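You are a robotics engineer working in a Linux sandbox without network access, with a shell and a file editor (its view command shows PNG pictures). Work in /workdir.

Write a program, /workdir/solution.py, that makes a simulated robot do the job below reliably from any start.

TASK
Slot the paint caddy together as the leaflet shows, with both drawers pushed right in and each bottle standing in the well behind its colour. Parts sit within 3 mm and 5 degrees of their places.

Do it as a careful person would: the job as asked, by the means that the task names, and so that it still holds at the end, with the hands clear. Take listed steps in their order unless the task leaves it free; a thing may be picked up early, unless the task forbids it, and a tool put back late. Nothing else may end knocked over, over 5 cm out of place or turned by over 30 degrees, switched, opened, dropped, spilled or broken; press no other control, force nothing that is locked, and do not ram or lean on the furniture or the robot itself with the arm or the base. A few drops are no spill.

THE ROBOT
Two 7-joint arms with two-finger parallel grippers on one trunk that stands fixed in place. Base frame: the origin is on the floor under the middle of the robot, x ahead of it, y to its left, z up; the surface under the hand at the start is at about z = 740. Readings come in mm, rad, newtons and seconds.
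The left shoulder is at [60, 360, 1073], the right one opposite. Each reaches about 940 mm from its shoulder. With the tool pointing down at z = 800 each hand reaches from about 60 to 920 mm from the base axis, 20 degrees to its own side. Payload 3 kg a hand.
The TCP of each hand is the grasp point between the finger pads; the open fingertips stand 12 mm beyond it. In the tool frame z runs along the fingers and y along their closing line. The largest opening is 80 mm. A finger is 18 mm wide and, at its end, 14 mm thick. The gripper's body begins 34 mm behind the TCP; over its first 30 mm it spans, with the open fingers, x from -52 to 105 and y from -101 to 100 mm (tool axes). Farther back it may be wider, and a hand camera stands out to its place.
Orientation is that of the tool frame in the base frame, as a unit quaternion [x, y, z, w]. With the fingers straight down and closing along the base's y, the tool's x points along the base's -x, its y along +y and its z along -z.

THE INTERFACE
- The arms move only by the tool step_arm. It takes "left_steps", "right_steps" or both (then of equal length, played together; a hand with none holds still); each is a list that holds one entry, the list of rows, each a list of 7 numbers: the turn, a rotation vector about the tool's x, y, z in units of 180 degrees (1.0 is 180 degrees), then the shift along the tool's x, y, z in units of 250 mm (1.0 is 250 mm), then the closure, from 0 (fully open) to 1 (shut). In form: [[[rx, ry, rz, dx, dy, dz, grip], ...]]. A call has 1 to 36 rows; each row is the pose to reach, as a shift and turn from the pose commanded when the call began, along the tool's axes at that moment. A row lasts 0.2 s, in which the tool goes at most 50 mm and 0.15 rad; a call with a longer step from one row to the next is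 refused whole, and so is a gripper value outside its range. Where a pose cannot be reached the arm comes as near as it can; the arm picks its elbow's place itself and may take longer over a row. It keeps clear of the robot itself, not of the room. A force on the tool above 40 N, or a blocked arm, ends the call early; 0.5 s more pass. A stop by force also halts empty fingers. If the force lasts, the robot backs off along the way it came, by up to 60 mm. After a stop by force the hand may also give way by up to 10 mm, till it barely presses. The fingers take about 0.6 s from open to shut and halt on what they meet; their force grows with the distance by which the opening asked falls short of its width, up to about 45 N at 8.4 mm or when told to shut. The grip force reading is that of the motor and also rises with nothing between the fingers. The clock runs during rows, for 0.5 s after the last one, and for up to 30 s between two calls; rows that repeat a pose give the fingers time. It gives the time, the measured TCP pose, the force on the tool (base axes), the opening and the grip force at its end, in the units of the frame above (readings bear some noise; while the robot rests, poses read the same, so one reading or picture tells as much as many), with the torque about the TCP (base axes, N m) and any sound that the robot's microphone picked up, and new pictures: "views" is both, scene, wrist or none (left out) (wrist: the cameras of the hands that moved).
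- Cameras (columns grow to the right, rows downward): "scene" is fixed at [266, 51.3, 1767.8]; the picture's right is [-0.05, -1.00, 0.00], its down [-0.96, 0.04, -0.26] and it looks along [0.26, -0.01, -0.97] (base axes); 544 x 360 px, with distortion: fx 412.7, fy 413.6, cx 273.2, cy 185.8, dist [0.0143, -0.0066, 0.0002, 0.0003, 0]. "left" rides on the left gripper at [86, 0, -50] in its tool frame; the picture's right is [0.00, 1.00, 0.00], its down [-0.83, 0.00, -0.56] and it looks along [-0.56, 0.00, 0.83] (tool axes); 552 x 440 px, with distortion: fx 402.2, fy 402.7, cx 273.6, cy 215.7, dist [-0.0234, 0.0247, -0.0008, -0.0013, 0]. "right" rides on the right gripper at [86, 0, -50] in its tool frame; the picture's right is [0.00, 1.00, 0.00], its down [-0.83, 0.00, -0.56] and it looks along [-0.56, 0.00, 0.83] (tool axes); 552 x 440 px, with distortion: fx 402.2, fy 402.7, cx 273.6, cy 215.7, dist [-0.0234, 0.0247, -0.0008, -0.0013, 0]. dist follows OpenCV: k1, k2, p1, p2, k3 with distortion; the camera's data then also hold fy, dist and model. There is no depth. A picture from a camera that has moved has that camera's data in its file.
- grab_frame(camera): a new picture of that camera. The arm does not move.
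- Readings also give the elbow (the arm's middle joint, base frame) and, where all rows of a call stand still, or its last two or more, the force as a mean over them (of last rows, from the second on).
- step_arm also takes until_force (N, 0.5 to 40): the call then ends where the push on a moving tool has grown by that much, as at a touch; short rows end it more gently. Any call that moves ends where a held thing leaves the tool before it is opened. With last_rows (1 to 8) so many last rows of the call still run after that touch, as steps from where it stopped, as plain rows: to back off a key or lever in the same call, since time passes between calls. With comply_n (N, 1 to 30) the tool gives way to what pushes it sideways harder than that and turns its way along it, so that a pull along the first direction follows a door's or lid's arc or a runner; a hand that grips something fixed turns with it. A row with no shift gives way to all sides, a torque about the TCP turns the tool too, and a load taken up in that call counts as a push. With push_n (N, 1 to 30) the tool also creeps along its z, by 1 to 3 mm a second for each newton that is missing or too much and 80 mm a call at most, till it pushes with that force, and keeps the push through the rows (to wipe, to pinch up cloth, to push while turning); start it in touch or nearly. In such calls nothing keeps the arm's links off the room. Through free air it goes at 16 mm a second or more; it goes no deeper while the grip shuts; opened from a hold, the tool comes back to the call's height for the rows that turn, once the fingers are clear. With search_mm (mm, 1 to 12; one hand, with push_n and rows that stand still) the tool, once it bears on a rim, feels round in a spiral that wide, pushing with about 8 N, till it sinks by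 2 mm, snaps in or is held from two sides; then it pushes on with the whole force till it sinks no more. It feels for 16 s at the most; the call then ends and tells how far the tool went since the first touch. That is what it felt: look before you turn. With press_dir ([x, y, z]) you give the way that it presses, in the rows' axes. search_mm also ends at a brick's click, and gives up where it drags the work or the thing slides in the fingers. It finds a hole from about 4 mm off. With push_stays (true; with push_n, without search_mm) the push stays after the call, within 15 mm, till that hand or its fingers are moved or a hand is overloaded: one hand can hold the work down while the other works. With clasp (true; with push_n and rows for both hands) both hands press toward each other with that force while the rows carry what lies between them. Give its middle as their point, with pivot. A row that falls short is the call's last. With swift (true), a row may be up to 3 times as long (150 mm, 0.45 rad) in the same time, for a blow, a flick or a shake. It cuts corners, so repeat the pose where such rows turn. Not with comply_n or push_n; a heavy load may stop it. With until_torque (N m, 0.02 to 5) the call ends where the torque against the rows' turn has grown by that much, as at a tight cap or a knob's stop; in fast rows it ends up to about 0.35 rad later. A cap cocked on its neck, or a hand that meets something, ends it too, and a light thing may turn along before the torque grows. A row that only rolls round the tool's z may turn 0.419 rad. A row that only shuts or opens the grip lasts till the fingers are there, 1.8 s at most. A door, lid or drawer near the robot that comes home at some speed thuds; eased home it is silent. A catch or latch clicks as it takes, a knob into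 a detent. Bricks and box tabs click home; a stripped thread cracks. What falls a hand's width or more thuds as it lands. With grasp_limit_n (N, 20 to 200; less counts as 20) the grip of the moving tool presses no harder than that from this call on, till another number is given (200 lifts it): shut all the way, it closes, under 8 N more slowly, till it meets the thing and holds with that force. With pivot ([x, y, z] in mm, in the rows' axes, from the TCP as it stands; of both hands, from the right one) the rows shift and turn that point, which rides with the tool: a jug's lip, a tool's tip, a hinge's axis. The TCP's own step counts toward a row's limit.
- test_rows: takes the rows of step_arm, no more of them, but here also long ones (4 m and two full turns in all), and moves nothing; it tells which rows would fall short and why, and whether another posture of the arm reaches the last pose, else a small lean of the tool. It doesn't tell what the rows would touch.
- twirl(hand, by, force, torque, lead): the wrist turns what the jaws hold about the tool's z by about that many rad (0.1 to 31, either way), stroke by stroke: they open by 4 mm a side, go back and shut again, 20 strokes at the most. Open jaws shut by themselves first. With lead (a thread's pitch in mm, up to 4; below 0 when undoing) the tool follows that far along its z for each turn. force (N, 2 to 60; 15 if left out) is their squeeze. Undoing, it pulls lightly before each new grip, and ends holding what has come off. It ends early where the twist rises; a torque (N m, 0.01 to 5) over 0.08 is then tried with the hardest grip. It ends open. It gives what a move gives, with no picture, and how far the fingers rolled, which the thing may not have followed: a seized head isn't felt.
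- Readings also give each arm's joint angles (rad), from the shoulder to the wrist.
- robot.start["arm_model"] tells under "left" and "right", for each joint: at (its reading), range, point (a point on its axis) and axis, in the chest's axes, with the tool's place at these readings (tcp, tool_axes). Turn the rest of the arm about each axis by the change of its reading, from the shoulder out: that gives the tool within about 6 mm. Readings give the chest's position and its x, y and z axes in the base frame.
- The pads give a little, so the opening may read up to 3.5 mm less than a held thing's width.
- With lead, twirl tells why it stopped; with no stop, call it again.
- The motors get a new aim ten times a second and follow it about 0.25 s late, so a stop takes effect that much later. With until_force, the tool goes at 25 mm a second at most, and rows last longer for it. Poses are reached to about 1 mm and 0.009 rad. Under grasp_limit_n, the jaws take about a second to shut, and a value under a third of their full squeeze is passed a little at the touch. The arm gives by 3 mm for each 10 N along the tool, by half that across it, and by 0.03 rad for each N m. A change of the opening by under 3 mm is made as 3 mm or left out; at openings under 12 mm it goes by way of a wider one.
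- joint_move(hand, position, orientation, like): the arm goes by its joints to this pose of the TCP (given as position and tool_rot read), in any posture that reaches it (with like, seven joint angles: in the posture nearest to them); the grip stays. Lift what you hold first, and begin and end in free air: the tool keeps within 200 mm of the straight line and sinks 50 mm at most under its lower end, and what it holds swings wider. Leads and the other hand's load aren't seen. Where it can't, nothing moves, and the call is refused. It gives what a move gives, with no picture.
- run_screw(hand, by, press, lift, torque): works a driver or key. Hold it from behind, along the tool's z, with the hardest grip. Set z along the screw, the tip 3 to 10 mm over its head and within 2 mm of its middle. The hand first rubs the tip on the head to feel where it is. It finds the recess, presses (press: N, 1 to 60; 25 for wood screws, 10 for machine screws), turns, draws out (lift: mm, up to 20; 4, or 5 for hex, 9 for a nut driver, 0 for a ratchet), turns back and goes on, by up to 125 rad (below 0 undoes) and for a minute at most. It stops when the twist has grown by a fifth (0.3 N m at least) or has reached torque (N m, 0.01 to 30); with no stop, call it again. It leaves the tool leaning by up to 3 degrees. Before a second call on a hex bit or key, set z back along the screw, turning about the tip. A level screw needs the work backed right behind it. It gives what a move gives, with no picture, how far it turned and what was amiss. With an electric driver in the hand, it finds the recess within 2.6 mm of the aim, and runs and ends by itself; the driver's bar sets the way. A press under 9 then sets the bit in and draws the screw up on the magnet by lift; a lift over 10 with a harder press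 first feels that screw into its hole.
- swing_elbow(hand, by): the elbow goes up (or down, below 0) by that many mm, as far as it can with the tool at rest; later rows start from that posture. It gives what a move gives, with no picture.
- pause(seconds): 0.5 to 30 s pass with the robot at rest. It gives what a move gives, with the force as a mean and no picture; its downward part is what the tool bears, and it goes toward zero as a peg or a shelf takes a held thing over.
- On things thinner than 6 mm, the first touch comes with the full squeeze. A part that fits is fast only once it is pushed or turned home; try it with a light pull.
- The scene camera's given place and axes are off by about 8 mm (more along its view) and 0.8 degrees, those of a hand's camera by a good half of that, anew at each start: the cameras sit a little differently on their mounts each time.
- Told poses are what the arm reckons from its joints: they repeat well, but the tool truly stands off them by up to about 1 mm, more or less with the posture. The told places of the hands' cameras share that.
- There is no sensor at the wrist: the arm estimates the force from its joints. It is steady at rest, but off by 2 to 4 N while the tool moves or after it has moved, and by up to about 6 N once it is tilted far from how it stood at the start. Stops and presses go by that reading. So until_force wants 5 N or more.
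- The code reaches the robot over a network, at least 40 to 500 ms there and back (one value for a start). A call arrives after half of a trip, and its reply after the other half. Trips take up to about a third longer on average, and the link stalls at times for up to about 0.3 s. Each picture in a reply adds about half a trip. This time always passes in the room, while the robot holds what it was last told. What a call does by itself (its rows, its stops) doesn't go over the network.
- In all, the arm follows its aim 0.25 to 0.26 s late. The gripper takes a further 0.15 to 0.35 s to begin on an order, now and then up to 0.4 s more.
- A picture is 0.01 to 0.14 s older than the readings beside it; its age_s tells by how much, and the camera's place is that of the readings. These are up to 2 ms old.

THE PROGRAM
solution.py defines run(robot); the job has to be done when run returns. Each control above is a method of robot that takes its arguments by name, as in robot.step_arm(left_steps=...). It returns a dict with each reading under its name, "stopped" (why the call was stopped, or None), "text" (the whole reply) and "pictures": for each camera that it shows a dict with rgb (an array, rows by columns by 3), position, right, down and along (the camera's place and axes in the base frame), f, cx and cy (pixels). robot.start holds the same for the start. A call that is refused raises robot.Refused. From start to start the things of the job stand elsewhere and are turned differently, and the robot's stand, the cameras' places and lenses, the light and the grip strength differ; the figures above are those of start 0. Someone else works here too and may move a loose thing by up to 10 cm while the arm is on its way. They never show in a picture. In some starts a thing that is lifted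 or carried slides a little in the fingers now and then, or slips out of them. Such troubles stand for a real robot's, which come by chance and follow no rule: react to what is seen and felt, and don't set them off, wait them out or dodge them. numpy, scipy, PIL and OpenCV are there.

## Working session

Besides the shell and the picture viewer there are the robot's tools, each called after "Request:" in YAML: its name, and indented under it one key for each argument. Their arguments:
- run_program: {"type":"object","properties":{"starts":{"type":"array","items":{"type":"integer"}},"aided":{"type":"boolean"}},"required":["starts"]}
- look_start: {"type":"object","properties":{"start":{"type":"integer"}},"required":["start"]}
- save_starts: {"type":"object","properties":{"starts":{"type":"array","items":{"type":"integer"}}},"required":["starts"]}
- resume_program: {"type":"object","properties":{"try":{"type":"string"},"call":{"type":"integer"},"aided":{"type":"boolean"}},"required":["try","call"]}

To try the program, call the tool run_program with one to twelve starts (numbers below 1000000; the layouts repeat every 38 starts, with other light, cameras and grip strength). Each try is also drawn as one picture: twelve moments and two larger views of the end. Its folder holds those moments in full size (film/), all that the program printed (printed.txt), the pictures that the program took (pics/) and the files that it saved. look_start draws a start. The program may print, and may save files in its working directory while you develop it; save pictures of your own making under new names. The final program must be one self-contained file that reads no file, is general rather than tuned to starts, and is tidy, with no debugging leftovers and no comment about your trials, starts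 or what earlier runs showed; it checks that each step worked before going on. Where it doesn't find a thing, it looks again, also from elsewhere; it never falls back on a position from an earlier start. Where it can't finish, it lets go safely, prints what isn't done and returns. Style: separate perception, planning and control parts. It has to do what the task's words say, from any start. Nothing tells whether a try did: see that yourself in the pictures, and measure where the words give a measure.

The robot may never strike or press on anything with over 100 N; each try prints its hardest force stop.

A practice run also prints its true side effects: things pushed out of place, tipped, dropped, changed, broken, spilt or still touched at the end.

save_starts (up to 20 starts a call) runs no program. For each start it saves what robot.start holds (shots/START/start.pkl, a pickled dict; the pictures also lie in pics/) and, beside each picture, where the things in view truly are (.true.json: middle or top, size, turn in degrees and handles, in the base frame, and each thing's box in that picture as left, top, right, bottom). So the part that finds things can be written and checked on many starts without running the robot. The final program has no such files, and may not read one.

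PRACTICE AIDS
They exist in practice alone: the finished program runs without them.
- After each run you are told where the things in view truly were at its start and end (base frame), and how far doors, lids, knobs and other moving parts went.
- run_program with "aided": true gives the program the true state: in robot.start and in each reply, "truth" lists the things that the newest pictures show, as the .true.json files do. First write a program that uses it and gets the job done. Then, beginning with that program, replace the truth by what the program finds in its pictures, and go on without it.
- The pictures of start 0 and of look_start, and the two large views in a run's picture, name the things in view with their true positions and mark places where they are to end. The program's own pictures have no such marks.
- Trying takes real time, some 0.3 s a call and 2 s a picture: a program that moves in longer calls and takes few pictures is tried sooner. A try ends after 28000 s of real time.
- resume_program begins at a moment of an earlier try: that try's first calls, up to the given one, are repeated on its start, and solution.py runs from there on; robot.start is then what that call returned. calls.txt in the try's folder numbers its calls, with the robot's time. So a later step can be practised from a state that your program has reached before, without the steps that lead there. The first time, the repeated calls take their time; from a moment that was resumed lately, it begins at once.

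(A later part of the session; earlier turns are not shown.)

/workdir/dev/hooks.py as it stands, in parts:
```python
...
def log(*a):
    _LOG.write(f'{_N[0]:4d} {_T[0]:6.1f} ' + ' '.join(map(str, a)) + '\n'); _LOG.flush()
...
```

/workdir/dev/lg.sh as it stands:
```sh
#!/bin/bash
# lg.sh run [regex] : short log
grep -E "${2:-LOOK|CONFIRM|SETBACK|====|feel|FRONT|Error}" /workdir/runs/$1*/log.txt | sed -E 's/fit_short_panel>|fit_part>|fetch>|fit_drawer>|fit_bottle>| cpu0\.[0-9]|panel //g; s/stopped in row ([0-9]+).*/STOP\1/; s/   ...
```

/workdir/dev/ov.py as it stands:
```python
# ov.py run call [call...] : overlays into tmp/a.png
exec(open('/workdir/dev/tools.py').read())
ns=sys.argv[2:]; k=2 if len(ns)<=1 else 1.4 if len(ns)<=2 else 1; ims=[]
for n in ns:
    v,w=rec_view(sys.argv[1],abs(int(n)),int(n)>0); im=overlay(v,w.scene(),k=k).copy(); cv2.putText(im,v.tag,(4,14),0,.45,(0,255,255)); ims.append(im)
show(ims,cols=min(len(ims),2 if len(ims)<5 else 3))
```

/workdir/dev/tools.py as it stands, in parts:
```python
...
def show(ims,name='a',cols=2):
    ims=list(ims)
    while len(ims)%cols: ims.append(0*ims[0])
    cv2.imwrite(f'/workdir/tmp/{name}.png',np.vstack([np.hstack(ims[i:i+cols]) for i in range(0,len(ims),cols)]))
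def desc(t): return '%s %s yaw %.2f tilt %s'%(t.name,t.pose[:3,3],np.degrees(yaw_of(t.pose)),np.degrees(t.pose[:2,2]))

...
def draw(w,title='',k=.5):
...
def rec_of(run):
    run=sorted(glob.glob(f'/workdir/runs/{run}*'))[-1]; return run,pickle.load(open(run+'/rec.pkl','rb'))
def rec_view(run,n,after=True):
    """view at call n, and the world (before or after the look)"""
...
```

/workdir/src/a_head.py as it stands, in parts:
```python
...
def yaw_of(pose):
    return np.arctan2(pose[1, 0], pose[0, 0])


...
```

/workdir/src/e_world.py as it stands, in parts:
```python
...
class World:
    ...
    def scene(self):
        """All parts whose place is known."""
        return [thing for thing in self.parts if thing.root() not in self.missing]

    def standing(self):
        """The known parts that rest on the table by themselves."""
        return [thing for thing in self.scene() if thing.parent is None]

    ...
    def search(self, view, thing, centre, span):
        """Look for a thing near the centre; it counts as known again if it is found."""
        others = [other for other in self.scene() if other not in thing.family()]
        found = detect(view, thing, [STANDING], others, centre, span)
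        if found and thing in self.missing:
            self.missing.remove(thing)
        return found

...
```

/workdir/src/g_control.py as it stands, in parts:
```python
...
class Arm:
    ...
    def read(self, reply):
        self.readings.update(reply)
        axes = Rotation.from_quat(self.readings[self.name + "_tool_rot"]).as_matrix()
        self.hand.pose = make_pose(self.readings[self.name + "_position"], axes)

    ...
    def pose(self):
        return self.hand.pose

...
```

```bash
cd /workdir; sed -n 119,150p runs/019_start13/log.txt | cut -c1-190; echo; sed -n 117,168p runs/019_start15/log.txt | cut -c1-190
```

```text
 114  201.3 ===== fit_part
 115  203.9 l fit_part>fetch>draw_nearer>set_opening 2 [497.1, 78.2, 856.4] F [1, -1, 0] w 70.0 
 116  210.0 l draw_nearer>travel>go>move 27 [800.4, 238.1, 861.9] F [1, -2, -1] w 70.0 
 117  210.0 l LOOK fit_part>fetch>draw_nearer panel holder:0.6/0.4  cpu0.0
 118  214.7 l fit_part>fetch>draw_nearer>feel 18 [801.3, 238.2, 792.0] F [-1, -2, 2] w 70.0 
 119  217.6 l fit_part>fetch>draw_nearer>feel 11 [762.9, 250.0, 792.0] F [1, -2, 2] w 70.0 
 120  218.7 l fit_part>fetch>draw_nearer>move 2 [768.4, 248.2, 791.6] F [1, 0, -1] w 70.0 
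 121  220.2 l fetch>draw_nearer>lift>move 4 [768.1, 248.0, 860.1] F [0, -1, 1] w 70.0 
 122  220.2 l LOOK fit_part>fetch>draw_nearer  cpu0.1
 123  221.9 l fetch>find_missing>view_point>set_opening 2 [768.3, 247.9, 860.2] F [0, -1, 1] w 79.9 
 124  224.2 l view_point>travel>go>move 8 [642.9, 279.6, 982.8] F [0, 1, 1] w 79.9 
 125  224.2 l LOOK fit_part>fetch>find_missing>view_point base:1.0/0.1 panel holder:FOUND[707. 266.]  cpu0.4
 126  226.7 l fetch>pick>grip>set_opening 2 [642.8, 279.3, 982.2] F [0, 1, 0] w 23.8 
 127  230.6 l grip>travel>go>move 16 [654.2, 308.2, 857.1] F [-1, -1, 1] w 23.8 
 128  230.6 l LOOK fit_part>fetch>pick>grip panel holder:0.9/0.1 base:0.6/0.5  cpu0.1
 129  232.2 l fetch>pick>grip>move 2 [654.3, 308.3, 842.2] F [0, 1, 1] w 23.8 
 130  235.6 l fetch>pick>grip>feel 13 [653.8, 308.1, 792.1] F [-2, -2, 1] w 23.8 
 131  235.6 l LOOK fit_part>fetch>pick>grip  cpu0.1
 132  237.5 l fetch>pick>grip>set_opening 2 [654.2, 308.2, 792.2] F [-2, -2, 0] w 0.0 
 132  237.5 SETBACK fit_part>fetch>pick>grip the fingers did not close on the back panel
 132  237.5 ===== recover
 133  238.8 l recover>set_opening 2 [654.2, 308.2, 792.2] F [-2, -2, 0] w 16.0 
 134  240.4 l recover>lift>move 4 [653.9, 307.9, 857.5] F [1, 0, -2] w 16.0 
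 134  240.4 ===== fit_part
 135  241.9 l fetch>pick>grip>set_opening 2 [654.1, 307.9, 857.5] F [1, 0, -2] w 24.1 
 136  243.0 l grip>travel>go>move 2 [654.1, 307.9, 857.5] F [1, 0, -2] w 24.1 
 137  243.0 l LOOK fit_part>fetch>pick>grip panel holder:0.5/0.1 base:0.2/0.1  cpu0.1
 138  244.5 l fetch>pick>grip>move 2 [654.3, 307.7, 841.3] F [0, -1, 0] w 24.1 
 139  247.8 l fetch>pick>grip>feel 13 [654.8, 307.8, 791.6] F [-1, 2, 1] w 24.1 
 140  247.8 l LOOK fit_part>fetch>pick>grip missing ['panel holder'] cpu0.2
 140  247.8 SETBACK fit_part>fetch>pick>grip the back panel has been moved
 140  247.8 ===== recover

 110  175.9 ===== fit_part
 111  177.7 r park>pick>grip>set_opening 2 [399.8, -480.0, 1079.8] F [-1, -1, 0] w 56.0 
 112  180.7 l travel>withdraw>go>move 12 [400.4, 479.6, 1080.3] F [2, 1, 3] w 23.5 
 113  185.7 r grip>travel>go>move 22 [876.0, -206.9, 860.2] F [-2, -2, 0] w 56.0 
 114  185.7 r LOOK fetch>park>pick>grip top:1.1/0.1  cpu0.1
 115  186.8 r park>pick>grip>move 2 [877.5, -207.2, 845.3] F [0, -2, 0] w 56.0 
 116  191.4 r park>pick>grip>feel 20 [877.7, -207.3, 765.6] F [0, -2, 2] w 56.0 
 117  191.4 r LOOK fetch>park>pick>grip missing ['top'] cpu0.2
 117  191.4 SETBACK fetch>park>pick>grip the top has been moved
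 117  191.4 ===== recover
 118  193.2 r recover>lift>move 5 [877.9, -207.9, 860.1] F [0, 0, 1] w 56.0 
 118  193.2 ===== fit_part
 119  194.6 r fetch>find_missing>view_point>set_opening 2 [878.0, -207.8, 860.2] F [0, -1, 1] w 80.1 
 120  199.4 r view_point>travel>go>move 21 [814.2, -252.7, 963.0] F [0, 0, 0] w 80.1 
 121  199.4 r LOOK fit_part>fetch>find_missing>view_point red bottle:1.1/0.0 top:FOUND[ 831. -263.]  cpu0.4
 122  201.3 r fetch>pick>grip>set_opening 2 [814.3, -252.6, 963.1] F [0, 0, 0] w 56.0 
 123  205.5 r grip>travel>go>move 18 [838.6, -280.2, 859.2] F [-1, -1, 0] w 56.0 
 124  205.5 r LOOK fit_part>fetch>pick>grip top:1.2/0.0  cpu0.1
 125  206.6 r fetch>pick>grip>move 2 [838.2, -280.0, 844.6] F [1, -2, 0] w 56.0 
 126  211.4 r fetch>pick>grip>feel 21 [838.1, -279.3, 764.2] F [-1, -2, -1] w 56.0 
 127  211.4 r LOOK fit_part>fetch>pick>grip top:0.2/0.1  cpu0.1
 128  213.1 r fetch>pick>grip>set_opening 2 [838.0, -279.3, 763.9] F [0, -2, 0] w 35.8 
 129  214.3 r fit_part>fetch>pick>move 3 [838.0, -279.5, 775.7] F [1, -3, -1] w 35.8 
 130  216.2 r fetch>pick>lift>move 7 [838.1, -279.4, 907.0] F [-2, 0, -1] w 35.8 
 131  221.2 r hover>travel>go>move 22 [604.7, 171.8, 907.0] F [-1, -1, -2] w 35.8 
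 132  221.2 r LOOK fit_part>slot_in>hover panel holder:0.9/0.2 base:0.8/0.1 HELD top d=[0.01 0.24 0.02] r=[-0.02 -0.08 -0.07] sup=[  0.97 230.  ]  cpu0.1
 133  224.1 r fit_part>slot_in>line_up>move 10 [621.1, 119.6, 836.9] F [-2, -1, -2] w 35.8 
 134  225.0 r slot_in>line_up>settle>move 2 [621.0, 119.8, 836.9] F [-2, -1, -2] w 35.8 
 135  226.0 r slot_in>line_up>settle>move 2 [621.8, 119.1, 836.3] F [-2, -1, 0] w 35.8 
 136  227.0 r slot_in>line_up>settle>move 2 [621.6, 120.3, 837.3] F [0, -3, 0] w 35.8 
 137  227.0 r LOOK fit_part>slot_in>line_up panel holder:0.4/0.2 base:1.5/1.1 green bottle:0.5/0.0 HELD top d=[ 0.13 -0.16  0.14] r=[0.03 0.07 0.02] sup=[  0.98 230.  ]  cpu0.1
 138  228.2 r fit_part>slot_in>line_up>move 2 [620.6, 119.0, 836.5] F [0, -1, -1] w 35.8 
 139  228.2 r LOOK fit_part>slot_in>line_up panel holder:0.2/0.0 base:1.1/0.1 green bottle:0.1/0.0 HELD top d=[-0.05  0.09 -0.04] r=[-0.02 -0.02 -0.  ] sup=[  0.97 230.  ]  cpu0.2
 140  229.9 r fit_part>slot_in>feel 4 [620.3, 119.3, 831.4] F [-1, -2, -1] w 35.8 stopped in row 4 the force on the tool changed by as muc
 141  230.9 r fit_part>slot_in>move 2 [620.4, 119.0, 837.0] F [0, 0, -2] w 35.8 
 142  231.9 r fit_part>slot_in>line_up>move 2 [621.3, 118.7, 837.2] F [-1, -2, -3] w 35.8 
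 143  231.9 r LOOK fit_part>slot_in>line_up base:0.4/0.0 green bottle:0.3/0.0 HELD top d=[-0.17 -0.04 -0.32] r=[ 0.05 -0.6  -0.01] sup=[  0.97 230.  ]  cpu0.1
 144  233.5 r fit_part>slot_in>feel 4 [620.8, 119.7, 831.7] F [0, -1, 0] w 35.8 stopped in row 4 the force on the tool changed by as muc
 145  234.5 r fit_part>slot_in>move 2 [621.1, 119.2, 837.8] F [-1, -2, -2] w 35.8 
 146  235.5 r fit_part>slot_in>line_up>move 2 [620.9, 118.9, 837.0] F [0, -2, -2] w 35.8 
 147  235.5 r LOOK fit_part>slot_in>line_up panel holder:0.1/0.1 green bottle:0.1/0.0 HELD top d=[0.11 0.02 0.14] r=[-0.04  0.21  0.02] sup=[  0.97 230.  ]  cpu0.1
 148  237.2 r fit_part>slot_in>feel 4 [621.8, 119.2, 831.6] F [0, -1, 0] w 35.8 stopped in row 4 the force on the tool changed by as muc
 149  238.2 r fit_part>slot_in>move 2 [621.3, 118.4, 836.9] F [0, 0, -1] w 35.8 
 150  239.2 r fit_part>slot_in>line_up>move 2 [620.4, 119.2, 836.8] F [0, 0, -1] w 35.8 
 151  239.2 r LOOK fit_part>slot_in>line_up panel holder:0.1/0.2 base:0.3/0.0 green bottle:0.3/0.0 HELD top d=[-0.19  0.1  -0.28] r=[ 0.08 -0.39 -0.05] sup=[  0.97 230.  ]  cpu0.2
 152  241.0 r fit_part>slot_in>feel 4 [620.7, 120.1, 831.5] F [0, -1, 1] w 35.8 stopped in row 4 the force on the tool changed by as muc
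 153  242.0 r fit_part>slot_in>move 2 [620.2, 118.9, 836.9] F [1, -2, -1] w 35.8 
 153  242.0 SETBACK fit_part>slot_in the top does not go in
 153  242.0 ===== recover
 154  243.4 r recover>lift>move 4 [620.5, 119.2, 908.1] F [0, 0, -1] w 35.8 
 155  247.9 r set_down>travel>go>move 20 [837.2, -280.6, 908.5] F [-1, -2, -2] w 35.8 
 156  247.9 r LOOK recover>set_down HELD top d=[ 0.   -0.07 -0.  ] r=[-0.06 -0.02  0.08] sup=[  0.98 230.  ]  cpu0.0
```

```bash
cd /workdir; dev/lg.sh 019_start11 "." 190 | sed -n '/site_base/,$p' | sed -n 1,75p | grep -v "move "; python - <<'E'
exec(open('/workdir/dev/tools.py').read())
path,rec=rec_of('019_start11'); 
v,w=rec_view('019_start11',rec['views'][-1][2]); print([desc(t) for t in w.standing()], desc(w.leaflet))
v2,w2=rec_view('019_start11',[x[2] for x in rec['views'] if x[2]<50][-1])
show([draw(w2,'before'),draw(w,'end')])
E
```

```text
 48 104.5 ===== site_base
 49 108.1 l park>pick>grip>set_opening 2 [399.7, 479.8, 1079.3] F [1, -1, 1] w 56.2 
 52 116.3 l LOOK clear_way>park>pick>grip top:0.7/0.1 drawer:0.4/0.1 
 54 123.5 l park>pick>grip>feel 20 [564.4, -66.3, 775.2] F [0, 1, 2] w 56.2 STOP1
 54 123.5 SETBACK clear_way>park>pick>grip the fingers met something on the way to the top
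 54 123.5 ===== recover
 55 125.5 ===== site_base
 57 127.5 l LOOK clear_way>park>pick>grip drawer:0.2/0.1 top:53.3/1.8 
 57 127.5 SETBACK clear_way>park>pick>grip the top has been moved
 57 127.5 ===== recover
 57 127.5 ===== site_base
 60 137.4 r LOOK site_base>grip base:0.6/0.0 green bottle:0.7/0.0 
 62 143.6 r site_base>grip>feel 13 [727.9, -89.9, 791.7] F [0, 2, 3] w 24.5 
 63 143.6 r LOOK site_base>grip base:0.6/0.0 
 64 146.2 r site_base>grip>set_opening 2 [727.8, -89.7, 792.0] F [0, 0, 3] w 5.4 
 65 152.0 r site_base 24 [716.4, -78.4, 792.8] F [2, 0, 2] w 5.4 
 66 154.2 r site_base>set_opening 2 [716.4, -78.4, 792.7] F [3, 1, 0] w 24.5 
 68 156.2 r LOOK site_base base:0.6/1.1 red bottle:0.2/0.0 green bottle:0.2/0.0 
 70 158.9 r LOOK site_base>grip base:0.1/0.0 red bottle:0.2/0.0 green bottle:0.2/0.0 
 72 164.8 r site_base>grip>feel 13 [716.3, -78.9, 791.8] F [1, 0, 1] w 24.5 
 73 164.8 r LOOK site_base>grip base:0.3/0.1 
 74 167.5 r site_base>grip>set_opening 2 [716.6, -79.0, 792.1] F [2, 0, 2] w 5.4 
 75 173.4 r site_base 24 [716.6, -78.9, 792.1] F [0, 0, 2] w 5.4 
 76 175.3 r site_base>set_opening 2 [716.6, -78.8, 792.1] F [0, 0, 2] w 24.5 
 78 177.2 r LOOK site_base base:0.4/1.1 red bottle:0.2/0.0 green bottle:0.1/0.0 
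 80 179.8 r LOOK site_base>grip base:0.1/0.1 red bottle:0.1/0.0 green bottle:0.0/0.0 
 82 185.7 r site_base>grip>feel 13 [716.7, -78.7, 791.7] F [0, 2, 1] w 24.5 
 83 185.7 r LOOK site_base>grip base:0.6/0.2 
 84 188.4 r site_base>grip>set_opening 2 [716.8, -78.8, 791.8] F [0, 1, 2] w 5.4 
 85 194.2 r site_base 24 [716.7, -79.0, 792.8] F [1, 1, 1] w 5.4 
 86 196.0 r site_base>set_opening 2 [716.7, -79.0, 792.8] F [0, 1, 1] w 24.5 
 88 197.8 r LOOK site_base base:0.9/1.5 red bottle:0.3/0.0 green bottle:0.2/0.0 
 90 200.2 r LOOK site_base>grip base:0.3/0.0 red bottle:0.2/0.0 green bottle:0.3/0.0 
 92 206.6 r site_base>grip>feel 13 [716.5, -78.4, 791.8] F [2, 1, 0] w 24.5 
 93 206.6 r LOOK site_base>grip base:0.4/0.1 
 94 209.2 r site_base>grip>set_opening 2 [716.5, -78.4, 791.9] F [2, 2, 0] w 5.4 
 95 215.1 r site_base 24 [716.5, -78.7, 792.3] F [1, 1, 1] w 5.4 
 96 216.9 r site_base>set_opening 2 [716.5, -78.7, 792.3] F [1, 1, 1] w 24.5 
 98 218.7 r LOOK site_base base:0.6/1.4 red bottle:0.2/0.0 green bottle:0.3/0.0 
 100 221.3 r LOOK site_base>grip base:0.3/0.0 red bottle:0.2/0.0 green bottle:0.1/0.0 
 102 227.3 r site_base>grip>feel 13 [716.5, -78.8, 792.0] F [0, 0, 2] w 24.5 
 103 227.3 r LOOK site_base>grip base:0.5/0.1 
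 104 230.1 r site_base>grip>set_opening 2 [716.4, -78.9, 791.6] F [0, 1, 2] w 5.4 
 105 236.0 r site_base 24 [716.5, -78.7, 792.4] F [0, 0, 1] w 5.4 
 106 237.9 r site_base>set_opening 2 [715.9, -79.8, 792.5] F [-1, 0, 0] w 24.5 
 108 239.8 r LOOK site_base base:1.7/0.8 red bottle:0.1/0.0 green bottle:0.3/0.0 
 108 239.8 ===== fit_part
 110 244.8 r LOOK pick>grip holder:0.9/0.2 
 112 250.9 r pick>grip>feel 13 [617.5, 150.0, 790.1] F [1, 0, 2] w 24.5 
 113 250.9 r LOOK pick>grip holder:0.6/0.1 
 114 253.6 r pick>grip>set_opening 2 [617.9, 149.8, 790.5] F [0, 0, 1] w 5.4 
['panel holder [638.   150.66 740.  ] yaw -84.78 tilt [ 0. -0.]', 'base [725.28 -81.58 740.35] yaw -104.01 tilt [-0.03 -0.  ]', 'red bottle [ 787.25 -248.94  739.88] yaw 0.02 tilt [-0.01  0.01]', 'green bottle [808.67 -65.04 740.  ] yaw 1.02 tilt [ 0. -0.]'] leaflet [ 909.36 -153.    740.  ] yaw -83.12 tilt [24.04  2.9 ]
```

```bash
cd /workdir; python dev/ov.py 019_start13 117 122 128 140; cp tmp/a.png tmp/b.png; python dev/ov.py 019_start15 132 137 143 151; cat > dev/e8.py <<'E'
exec(open('/workdir/dev/tools.py').read())
run=sys.argv[1]; path,rec=rec_of(run)
for n in map(int,sys.argv[3:]):
    T=[t for k,t in rec['truth'] if k==n][0]; v,w=rec_view(run,n)
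    print(n,'mine',[(t.name,t.pose[:3,3].round(1).tolist(),np.degrees(yaw_of(t.pose)).round(1).item(),np.degrees(t.pose[:2,2]).round(1).tolist()) for t in w.scene() if any(k in t.name for k in sys.argv[2].split(','))])
    print('   true',[(t['name'][-9:],t['centre'],t['yaw'],t['tilt']) for t in T if any(k in t['name'] for k in sys.argv[2].split(','))])
E
python dev/e8.py 019_start15 base,top 132 137 139 143 151; python dev/e8.py 019_start13 holder,back 117 122 128
```

```text
132 mine [('top', [603.0, 190.7, 882.9], -73.1, [-0.2, -0.2]), ('base', [620.1, 138.9, 739.7], -73.2, [-0.1, -0.0])]
   true [('addy base', [621.0, 139.0, 748.0], -73.0, 0), ('caddy top', [603.0, 190.0, 895.0], -73.0, 0)]
137 mine [('top', [620.2, 139.1, 813.1], -73.5, [-0.1, -0.1]), ('base', [619.1, 138.0, 739.0], -72.1, [-0.0, -0.1])]
   true [('addy base', [621.0, 139.0, 748.0], -73.0, 0), ('caddy top', [620.0, 139.0, 825.0], -74.0, 0)]
139 mine [('top', [618.7, 137.8, 812.3], -72.2, [-0.2, -0.1]), ('base', [618.7, 137.8, 740.0], -72.2, [-0.0, -0.0])]
   true [('addy base', [621.0, 139.0, 748.0], -73.0, 0), ('caddy top', [619.0, 138.0, 824.0], -72.0, 0)]
143 mine [('top', [619.2, 137.6, 813.2], -72.1, [0.2, -0.4]), ('base', [618.9, 138.1, 740.0], -72.2, [-0.0, 0.0])]
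   true [('addy base', [621.0, 139.0, 748.0], -73.0, 0), ('caddy top', [620.0, 137.0, 825.0], -72.0, 0)]
151 mine [('top', [618.2, 138.1, 812.8], -72.2, [0.2, -0.3]), ('base', [618.6, 138.3, 740.0], -72.2, [-0.0, 0.0])]
   true [('addy base', [621.0, 139.0, 748.0], -73.0, 0), ('caddy top', [619.0, 138.0, 825.0], -72.0, 0)]
117 mine [('panel holder', [712.7, 264.3, 740.0], -106.2, [0.0, -0.0]), ('back panel', [773.2, 246.7, 778.0], -106.2, [0.0, -0.0])]
   true [('ack panel', [772.0, 246.0, 778.0], -106.0, 0), ('el holder', [711.0, 264.0, 748.0], -106.0, 0)]
122 mine [('panel holder', [679.2, 274.3, 740.0], -106.2, [0.0, -0.0]), ('back panel', [739.7, 256.7, 778.0], -106.2, [0.0, -0.0])]
   true [('ack panel', [756.0, 250.0, 778.0], -106.0, 26), ('el holder', [706.0, 265.0, 748.0], -106.0, 0)]
128 mine [('panel holder', [707.4, 265.2, 739.6], 73.5, [-0.0, -0.1]), ('back panel', [646.9, 283.0, 777.5], -106.5, [-0.0, -0.1])]
   true [('ack panel', [756.0, 250.0, 778.0], -106.0, 26), ('el holder', [706.0, 265.0, 748.0], -106.0, 0)]
```

View /workdir/tmp/a.png

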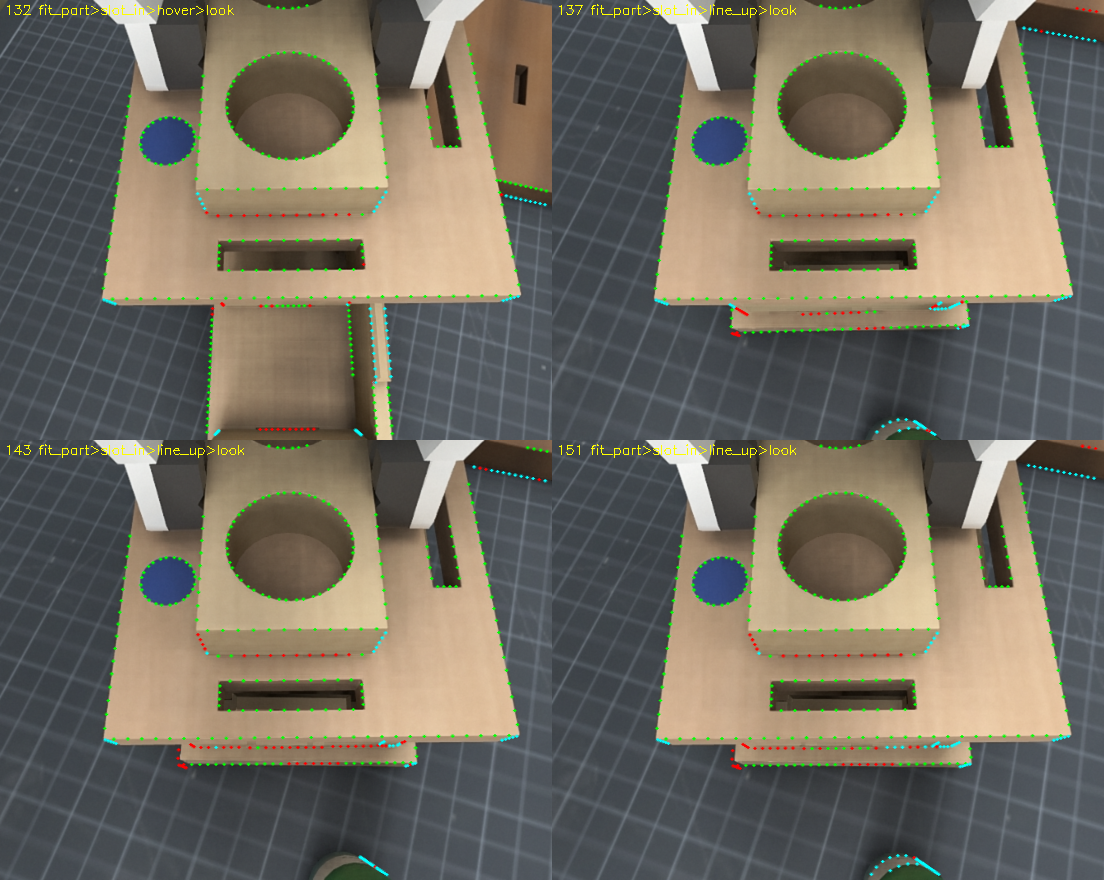

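View /workdir/tmp/b.png

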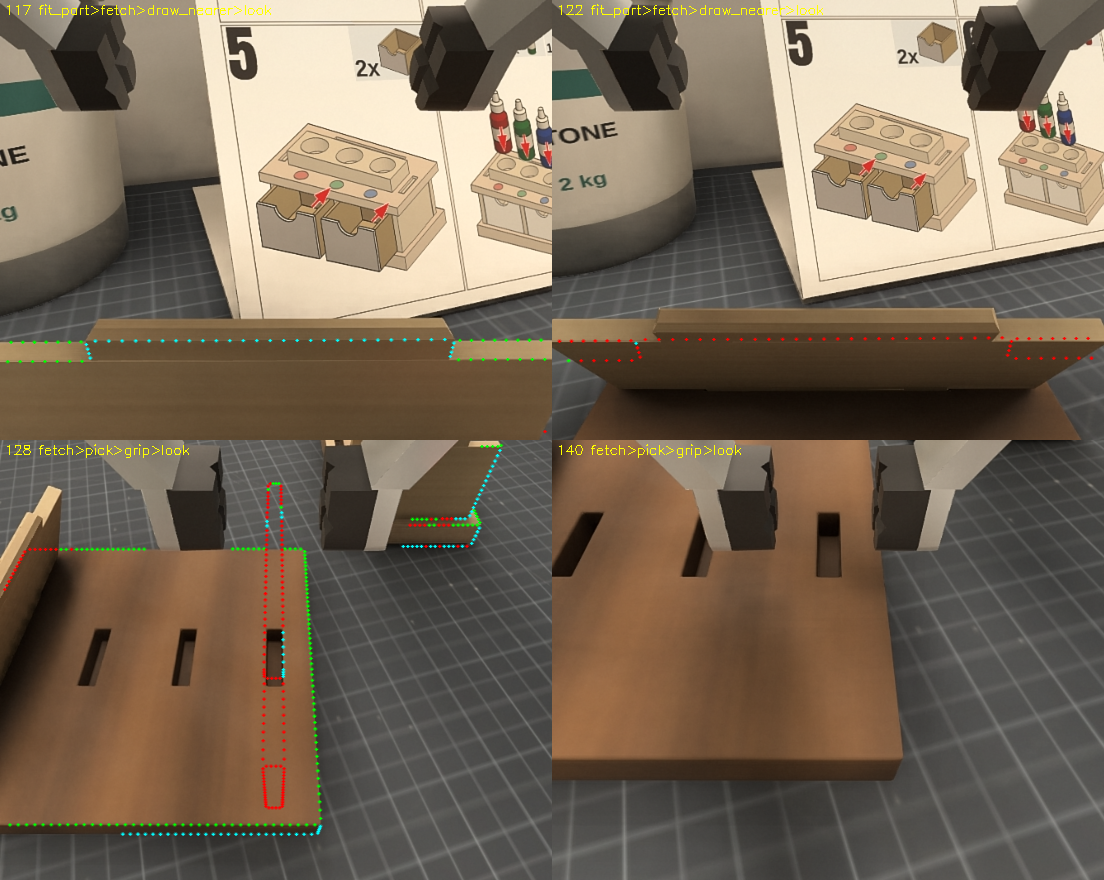

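```bash
cd /workdir; python - <<'E'
import re,glob,numpy as np
for f in sorted(glob.glob('runs/01[79]*/log.txt')):
    for l in open(f):
        m=re.search(r'HELD (.*) d=\[(.*)\] r=\[(.*)\] sup=\[(.*)\]',l)
        if m:
            d,r,s=[np.array(x.split(),float) for x in m.groups()[1:]]
            if np.abs(d).max()>1.2 or np.abs(r).max()>2 or s[0]<.7: print(f[5:16],l[:12],l.split()[4][-22:],m.group(1),d,r,s)
E
grep -h "slipped" -B3 runs/017*/log.txt | cut -c1-220
```

```text
 103  155.1 l fetch>pick>grip>set_opening 2 [747.9, 240.3, 790.8] F [1, 0, 0] w 5.6 
 104  156.2 l fit_part>fetch>pick>move 3 [747.7, 240.1, 803.0] F [1, -1, 0] w 5.8 
 105  157.7 l fetch>pick>lift>move 5 [747.7, 240.5, 888.6] F [3, 1, -1] w 0.0 stopped in row 5the held thing left the tool; the comman
 105  157.7 SETBACK fetch>pick>lift>move the back panel has slipped out of the fingers
--
 131  247.1 r fetch>pick>grip>set_opening 2 [760.6, -145.5, 761.5] F [0, -1, 4] w 35.8 
 132  248.5 r fit_part>fetch>pick>move 3 [760.6, -145.2, 773.1] F [0, 1, 2] w 35.8 
 133  249.8 r fetch>pick>lift>move 5 [760.6, -144.9, 846.7] F [0, -1, 3] w 0.0 stopped in row 4 the held thing left the tool; the comma
 133  249.8 SETBACK fetch>pick>lift>move the top has slipped out of the fingers
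--
 145  273.2 r fetch>pick>grip>set_opening 2 [764.2, -150.4, 762.1] F [0, -2, 2] w 35.8 
 146  274.6 r fit_part>fetch>pick>move 3 [763.8, -150.3, 773.9] F [-2, 0, 3] w 35.8 
 147  276.1 r fetch>pick>lift>move 5 [764.4, -150.8, 867.1] F [0, -1, 2] w 25.8 stopped in row 5 the held thing left the tool; the comma
 147  276.1 SETBACK fetch>pick>lift>move the top has slipped out of the fingers
--
  87  164.5 l fetch>pick>grip>set_opening 2 [558.8, 246.0, 792.2] F [-1, 1, 0] w 5.6 
  88  165.8 l fit_part>fetch>pick>move 3 [558.3, 245.9, 803.9] F [-1, 0, -1] w 5.6 
  89  167.6 l fetch>pick>lift>move 5 [558.8, 245.4, 890.0] F [-1, 0, -2] w 0.0 stopped in row 5the held thing left the tool; the comman
  89  167.6 SETBACK fetch>pick>lift>move the short panel has slipped out of the fingersTraceback (most recent call last):
  File "<stdin>", line 6, in <module>
ValueError: could not convert string to float: ']'
```

```bash
cd /workdir; cat > dev/held.py <<'E'
import re,glob,sys,numpy as np
for f in sorted(glob.glob(f'/workdir/runs/{sys.argv[1]}*/log.txt')):
    for l in open(f):
        m=re.search(r'HELD (.*) d=\[(.*?)\] r=\[(.*?)\] sup=\[(.*?)\]',l)
        if m:
            d,r,s=[np.array(x.split(),float) for x in m.groups()[1:]]
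            if np.abs(d).max()>1.5 or np.abs(r).max()>2.5 or s[0]<.6: print(f[14:25],l[:12],l.split()[4][-22:],m.group(1),d,r,s)
E
python dev/held.py 01[79]
```

```text
017_start2/  284  505.9  fit_part>slot_in>hover blue bottle [ 2.2  -0.33 -4.13] [ 0.93 -2.6   0.29] [ 0.91 56.  ]
017_start2/  356  621.2  fit_part>slot_in>hover red bottle [-2.6  -0.2   0.68] [ 0.03 -2.74 -0.02] [ 0.94 62.  ]
017_start3/  324  595.7  fit_part>slot_in>hover green bottle [-0.05 -0.34 -3.29] [ 0.21 -4.57  0.02] [ 0.95 43.  ]
017_start3/  384  693.5  fit_part>slot_in>hover red bottle [ 0.15 -0.47 -4.63] [ 0.43 -7.12 -0.06] [ 1. 48.]
017_start3/  387  698.3  t_part>slot_in>line_up red bottle [-0.79  0.33  5.62] [-0.26  3.33  0.05] [ 0.9 60. ]
017_start4/   64  118.1  lear_way>park>set_down red bottle [ 0.01  1.01 -1.3 ] [-0.67 -4.15 -0.05] [ 0.96 52.  ]
019_start12  152  247.3  it_drawer>enter_drawer drawer [-0.   -0.05 -0.01] [-0.02  0.    0.  ] [  0.56 102.  ]
019_start16  256  422.8  fit_part>slot_in>hover green bottle [-1.52  0.23 -2.34] [-0.18 -6.85  0.03] [ 0.88 58.  ]
019_start17  258  452.1  t_part>slot_in>line_up green bottle [ 0.75 -0.08 -3.49] [ 0.28 -4.17  0.03] [ 0.89 35.  ]
019_start17  274  476.8  fit_part>slot_in>hover red bottle [ 0.08  0.07 -2.13] [ 0.29 -3.31  0.02] [ 0.92 51.  ]
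019_start18  156  296.1  it_drawer>enter_drawer drawer [ 0.01  0.01 -0.09] [-0.02 -0.12  0.04] [  0.56 102.  ]
```

```bash
cd /workdir; cat > dev/e9.py <<'E'
exec(open('/workdir/dev/tools.py').read())
def drops():
    for run in sorted(glob.glob('/workdir/runs/018_*')):
        name=os.path.basename(run); path,rec=rec_of(name); V=[v for v in rec['views'] if 'DROP' in v[1]]
        for i in range(0,len(V)-2,3):
            yield name,int(V[i][1].split()[-1]),[v[2] for v in V[i:i+3]],rec
if __name__=='__main__':
  for name,k,calls,rec in drops():
    v,w=rec_view(name,calls[0],False); t=w.parts[k]
    key={'panel':t.name.split()[0],'bottle':t.colour,'drawer':'drawer','top':'caddy top'}[t.shape.kind]
    T=[x for n,tt in rec['truth'] if n in calls for x in tt if key in x['name']]
    T=min(T,key=lambda x:np.linalg.norm(np.array(x['centre'][:2])-t.pose[:2,3])) if T else None
    print(name,k,t.name,calls,t.pose[:2,3].round(),T and (T['centre'],T['yaw'],T['tilt']),[m.name for m in w.missing])
E
python dev/e9.py | cut -c1-260
```

```text
018_start0 11 back panel [46, 48, 50] [634. 297.] ([671.0, 300.0, 754.0], -55.0, 113) ['back panel']
018_start0 9 short panel [63, 65, 67] [563. 249.] ([533.0, 224.0, 778.0], -55.0, 0) ['back panel', 'short panel']
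018_start0 8 short panel [80, 82, 84] [530. 224.] ([485.0, 207.0, 743.0], -52.0, 90) ['back panel', 'short panel', 'short panel']
018_start0 10 short panel [97, 99, 101] [604. 271.] ([601.0, 272.0, 778.0], -55.0, 0) ['back panel', 'short panel', 'short panel', 'short panel']
018_start0 3 drawer [116, 118, 120] [ 591. -233.] ([610.0, -241.0, 761.0], -52.0, 0) ['back panel', 'short panel', 'short panel', 'short panel', 'drawer']
018_start0 5 red bottle [134, 136, 138] [661.  23.] ([699.0, 6.0, 752.0], -119.0, 90) ['back panel', 'short panel', 'short panel', 'short panel', 'drawer', 'red bottle']
018_start0 6 green bottle [152, 154, 156] [717. -66.] ([640.0, -35.0, 752.0], -156.0, 90) ['back panel', 'short panel', 'short panel', 'short panel', 'drawer', 'red bottle', 'green bottle']
018_start0 7 blue bottle [170, 172, 174] [614. -51.] ([537.0, -90.0, 752.0], 73.0, 90) ['back panel', 'short panel', 'short panel', 'short panel', 'drawer', 'red bottle', 'green bottle', 'blue bottle']
018_start0 1 top [188, 190, 192] [ 709. -198.] ([709.0, -197.0, 751.0], -87.0, 0) ['back panel', 'short panel', 'short panel', 'short panel', 'drawer', 'red bottle', 'green bottle', 'blue bottle', 'top']
018_start10 9 short panel [46, 48, 50] [651. 134.] ([657.0, 138.0, 759.0], -89.0, 90) ['short panel']
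018_start10 8 short panel [71, 73, 75] [611. 133.] ([594.0, 134.0, 778.0], -90.0, 29) ['short panel', 'short panel']
018_start10 3 drawer [97, 99, 101] [ 636. -439.] ([658.0, -446.0, 761.0], -134.0, 0) ['short panel', 'short panel', 'drawer']
018_start10 5 red bottle [115, 117, 119] [816. -74.] ([816.0, -74.0, 779.0], -29.0, 0) ['short panel', 'short panel', 'drawer', 'red bottle']
018_start10 6 green bottle [133, 135, 137] [ 508. -148.] ([541.0, -127.0, 752.0], -70.0, 90) ['short panel', 'short panel', 'drawer', 'red bottle', 'green bottle']
018_start10 7 blue bottle [150, 152, 154] [638.  18.] ([686.0, 24.0, 752.0], 96.0, 90) ['short panel', 'drawer', 'red bottle', 'green bottle', 'blue bottle']
018_start10 1 top [168, 170, 172] [ 766. -427.] ([767.0, -427.0, 751.0], -86.0, 0) ['short panel', 'drawer', 'red bottle', 'green bottle', 'blue bottle', 'top']
018_start5 9 short panel [45, 47, 49] [644. 112.] ([607.0, 110.0, 778.0], -83.0, 0) ['short panel']
018_start5 8 short panel [62, 64, 66] [603. 107.] ([629.0, 114.0, 759.0], -80.0, 90) ['short panel', 'short panel']
018_start5 11 back panel [80, 82, 84] [736. 127.] ([709.0, 121.0, 769.0], -83.0, 63) ['short panel', 'short panel', 'back panel']
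018_start5 5 red bottle [104, 106, 108] [ 610. -307.] ([549.0, -317.0, 752.0], -82.0, 90) ['short panel', 'short panel', 'back panel', 'red bottle']
018_start5 6 green bottle [121, 123, 125] [ 676. -310.] ([664.0, -264.0, 752.0], -165.0, 90) ['short panel', 'short panel', 'back panel', 'red bottle', 'green bottle']
018_start5 7 blue bottle [139, 141, 143] [463.  18.] ([452.0, -28.0, 752.0], -13.0, 90) ['short panel', 'short panel', 'back panel', 'red bottle', 'green bottle', 'blue bottle']
018_start5 1 top [157, 159, 161] [ 766. -426.] ([767.0, -422.0, 751.0], -38.0, 0) ['short panel', 'short panel', 'back panel', 'red bottle', 'green bottle', 'blue bottle', 'top']
018_start7 11 back panel [45, 47, 49] [698. 203.] ([745.0, 253.0, 752.0], -63.0, 105) ['back panel']
018_start7 8 short panel [62, 64, 66] [579. 200.] ([616.0, 199.0, 778.0], -86.0, 0) ['back panel', 'short panel']
018_start7 9 short panel [80, 82, 84] [619. 199.] ([622.0, 187.0, 759.0], -90.0, 90) ['back panel', 'short panel', 'short panel']
018_start7 10 short panel [98, 100, 102] [655. 199.] ([657.0, 202.0, 778.0], -87.0, 0) ['back panel', 'short panel', 'short panel', 'short panel']
018_start7 3 drawer [117, 119, 121] [ 581. -254.] ([582.0, -259.0, 761.0], -125.0, 0) ['back panel', 'short panel', 'short panel', 'short panel', 'drawer']
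018_start7 5 red bottle [136, 138, 140] [729.  71.] ([681.0, 79.0, 752.0], 48.0, 90) ['back panel', 'short panel', 'short panel', 'short panel', 'drawer', 'red bottle']
018_start7 6 green bottle [153, 155, 157] [494. 128.] ([468.0, 87.0, 752.0], -32.0, 90) ['back panel', 'short panel', 'short panel', 'short panel', 'drawer', 'red bottle', 'green bottle']
018_start7 7 blue bottle [170, 172, 174] [774. 131.] ([799.0, 43.0, 752.0], 167.0, 90) ['back panel', 'short panel', 'short panel', 'short panel', 'drawer', 'red bottle', 'green bottle', 'blue bottle']
018_start7 1 top [189, 191, 193] [ 712. -289.] ([712.0, -288.0, 751.0], -111.0, 0) ['back panel', 'short panel', 'short panel', 'short panel', 'drawer', 'red bottle', 'green bottle', 'blue bottle', 'top']
018_start8 8 short panel [45, 47, 49] [599. 104.] ([577.0, 97.0, 755.0], -65.0, 116) ['short panel']
018_start8 11 back panel [63, 65, 67] [721. 152.] ([691.0, 145.0, 773.0], -67.0, 59) ['short panel', 'back panel']
018_start8 3 drawer [97, 99, 101] [ 491. -177.] ([478.0, -167.0, 761.0], 175.0, 0) ['short panel', 'back panel', 'drawer']
018_start8 5 red bottle [114, 116, 118] [ 682. -167.] ([726.0, -198.0, 752.0], 40.0, 90) ['short panel', 'back panel', 'drawer', 'red bottle']
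018_start8 6 green bottle [132, 134, 136] [526. -60.] ([525.0, -60.0, 779.0], 165.0, 0) ['short panel', 'back panel', 'drawer', 'red bottle', 'green bottle']
018_start8 7 blue bottle [150, 152, 154] [ 791. -116.] ([778.0, -150.0, 752.0], -21.0, 90) ['short panel', 'back panel', 'drawer', 'red bottle', 'green bottle', 'blue bottle']
018_start8 1 top [168, 170, 172] [ 738. -315.] ([740.0, -313.0, 751.0], -78.0, 0) ['short panel', 'back panel', 'drawer', 'red bottle', 'green bottle', 'blue bottle', 'top']
```

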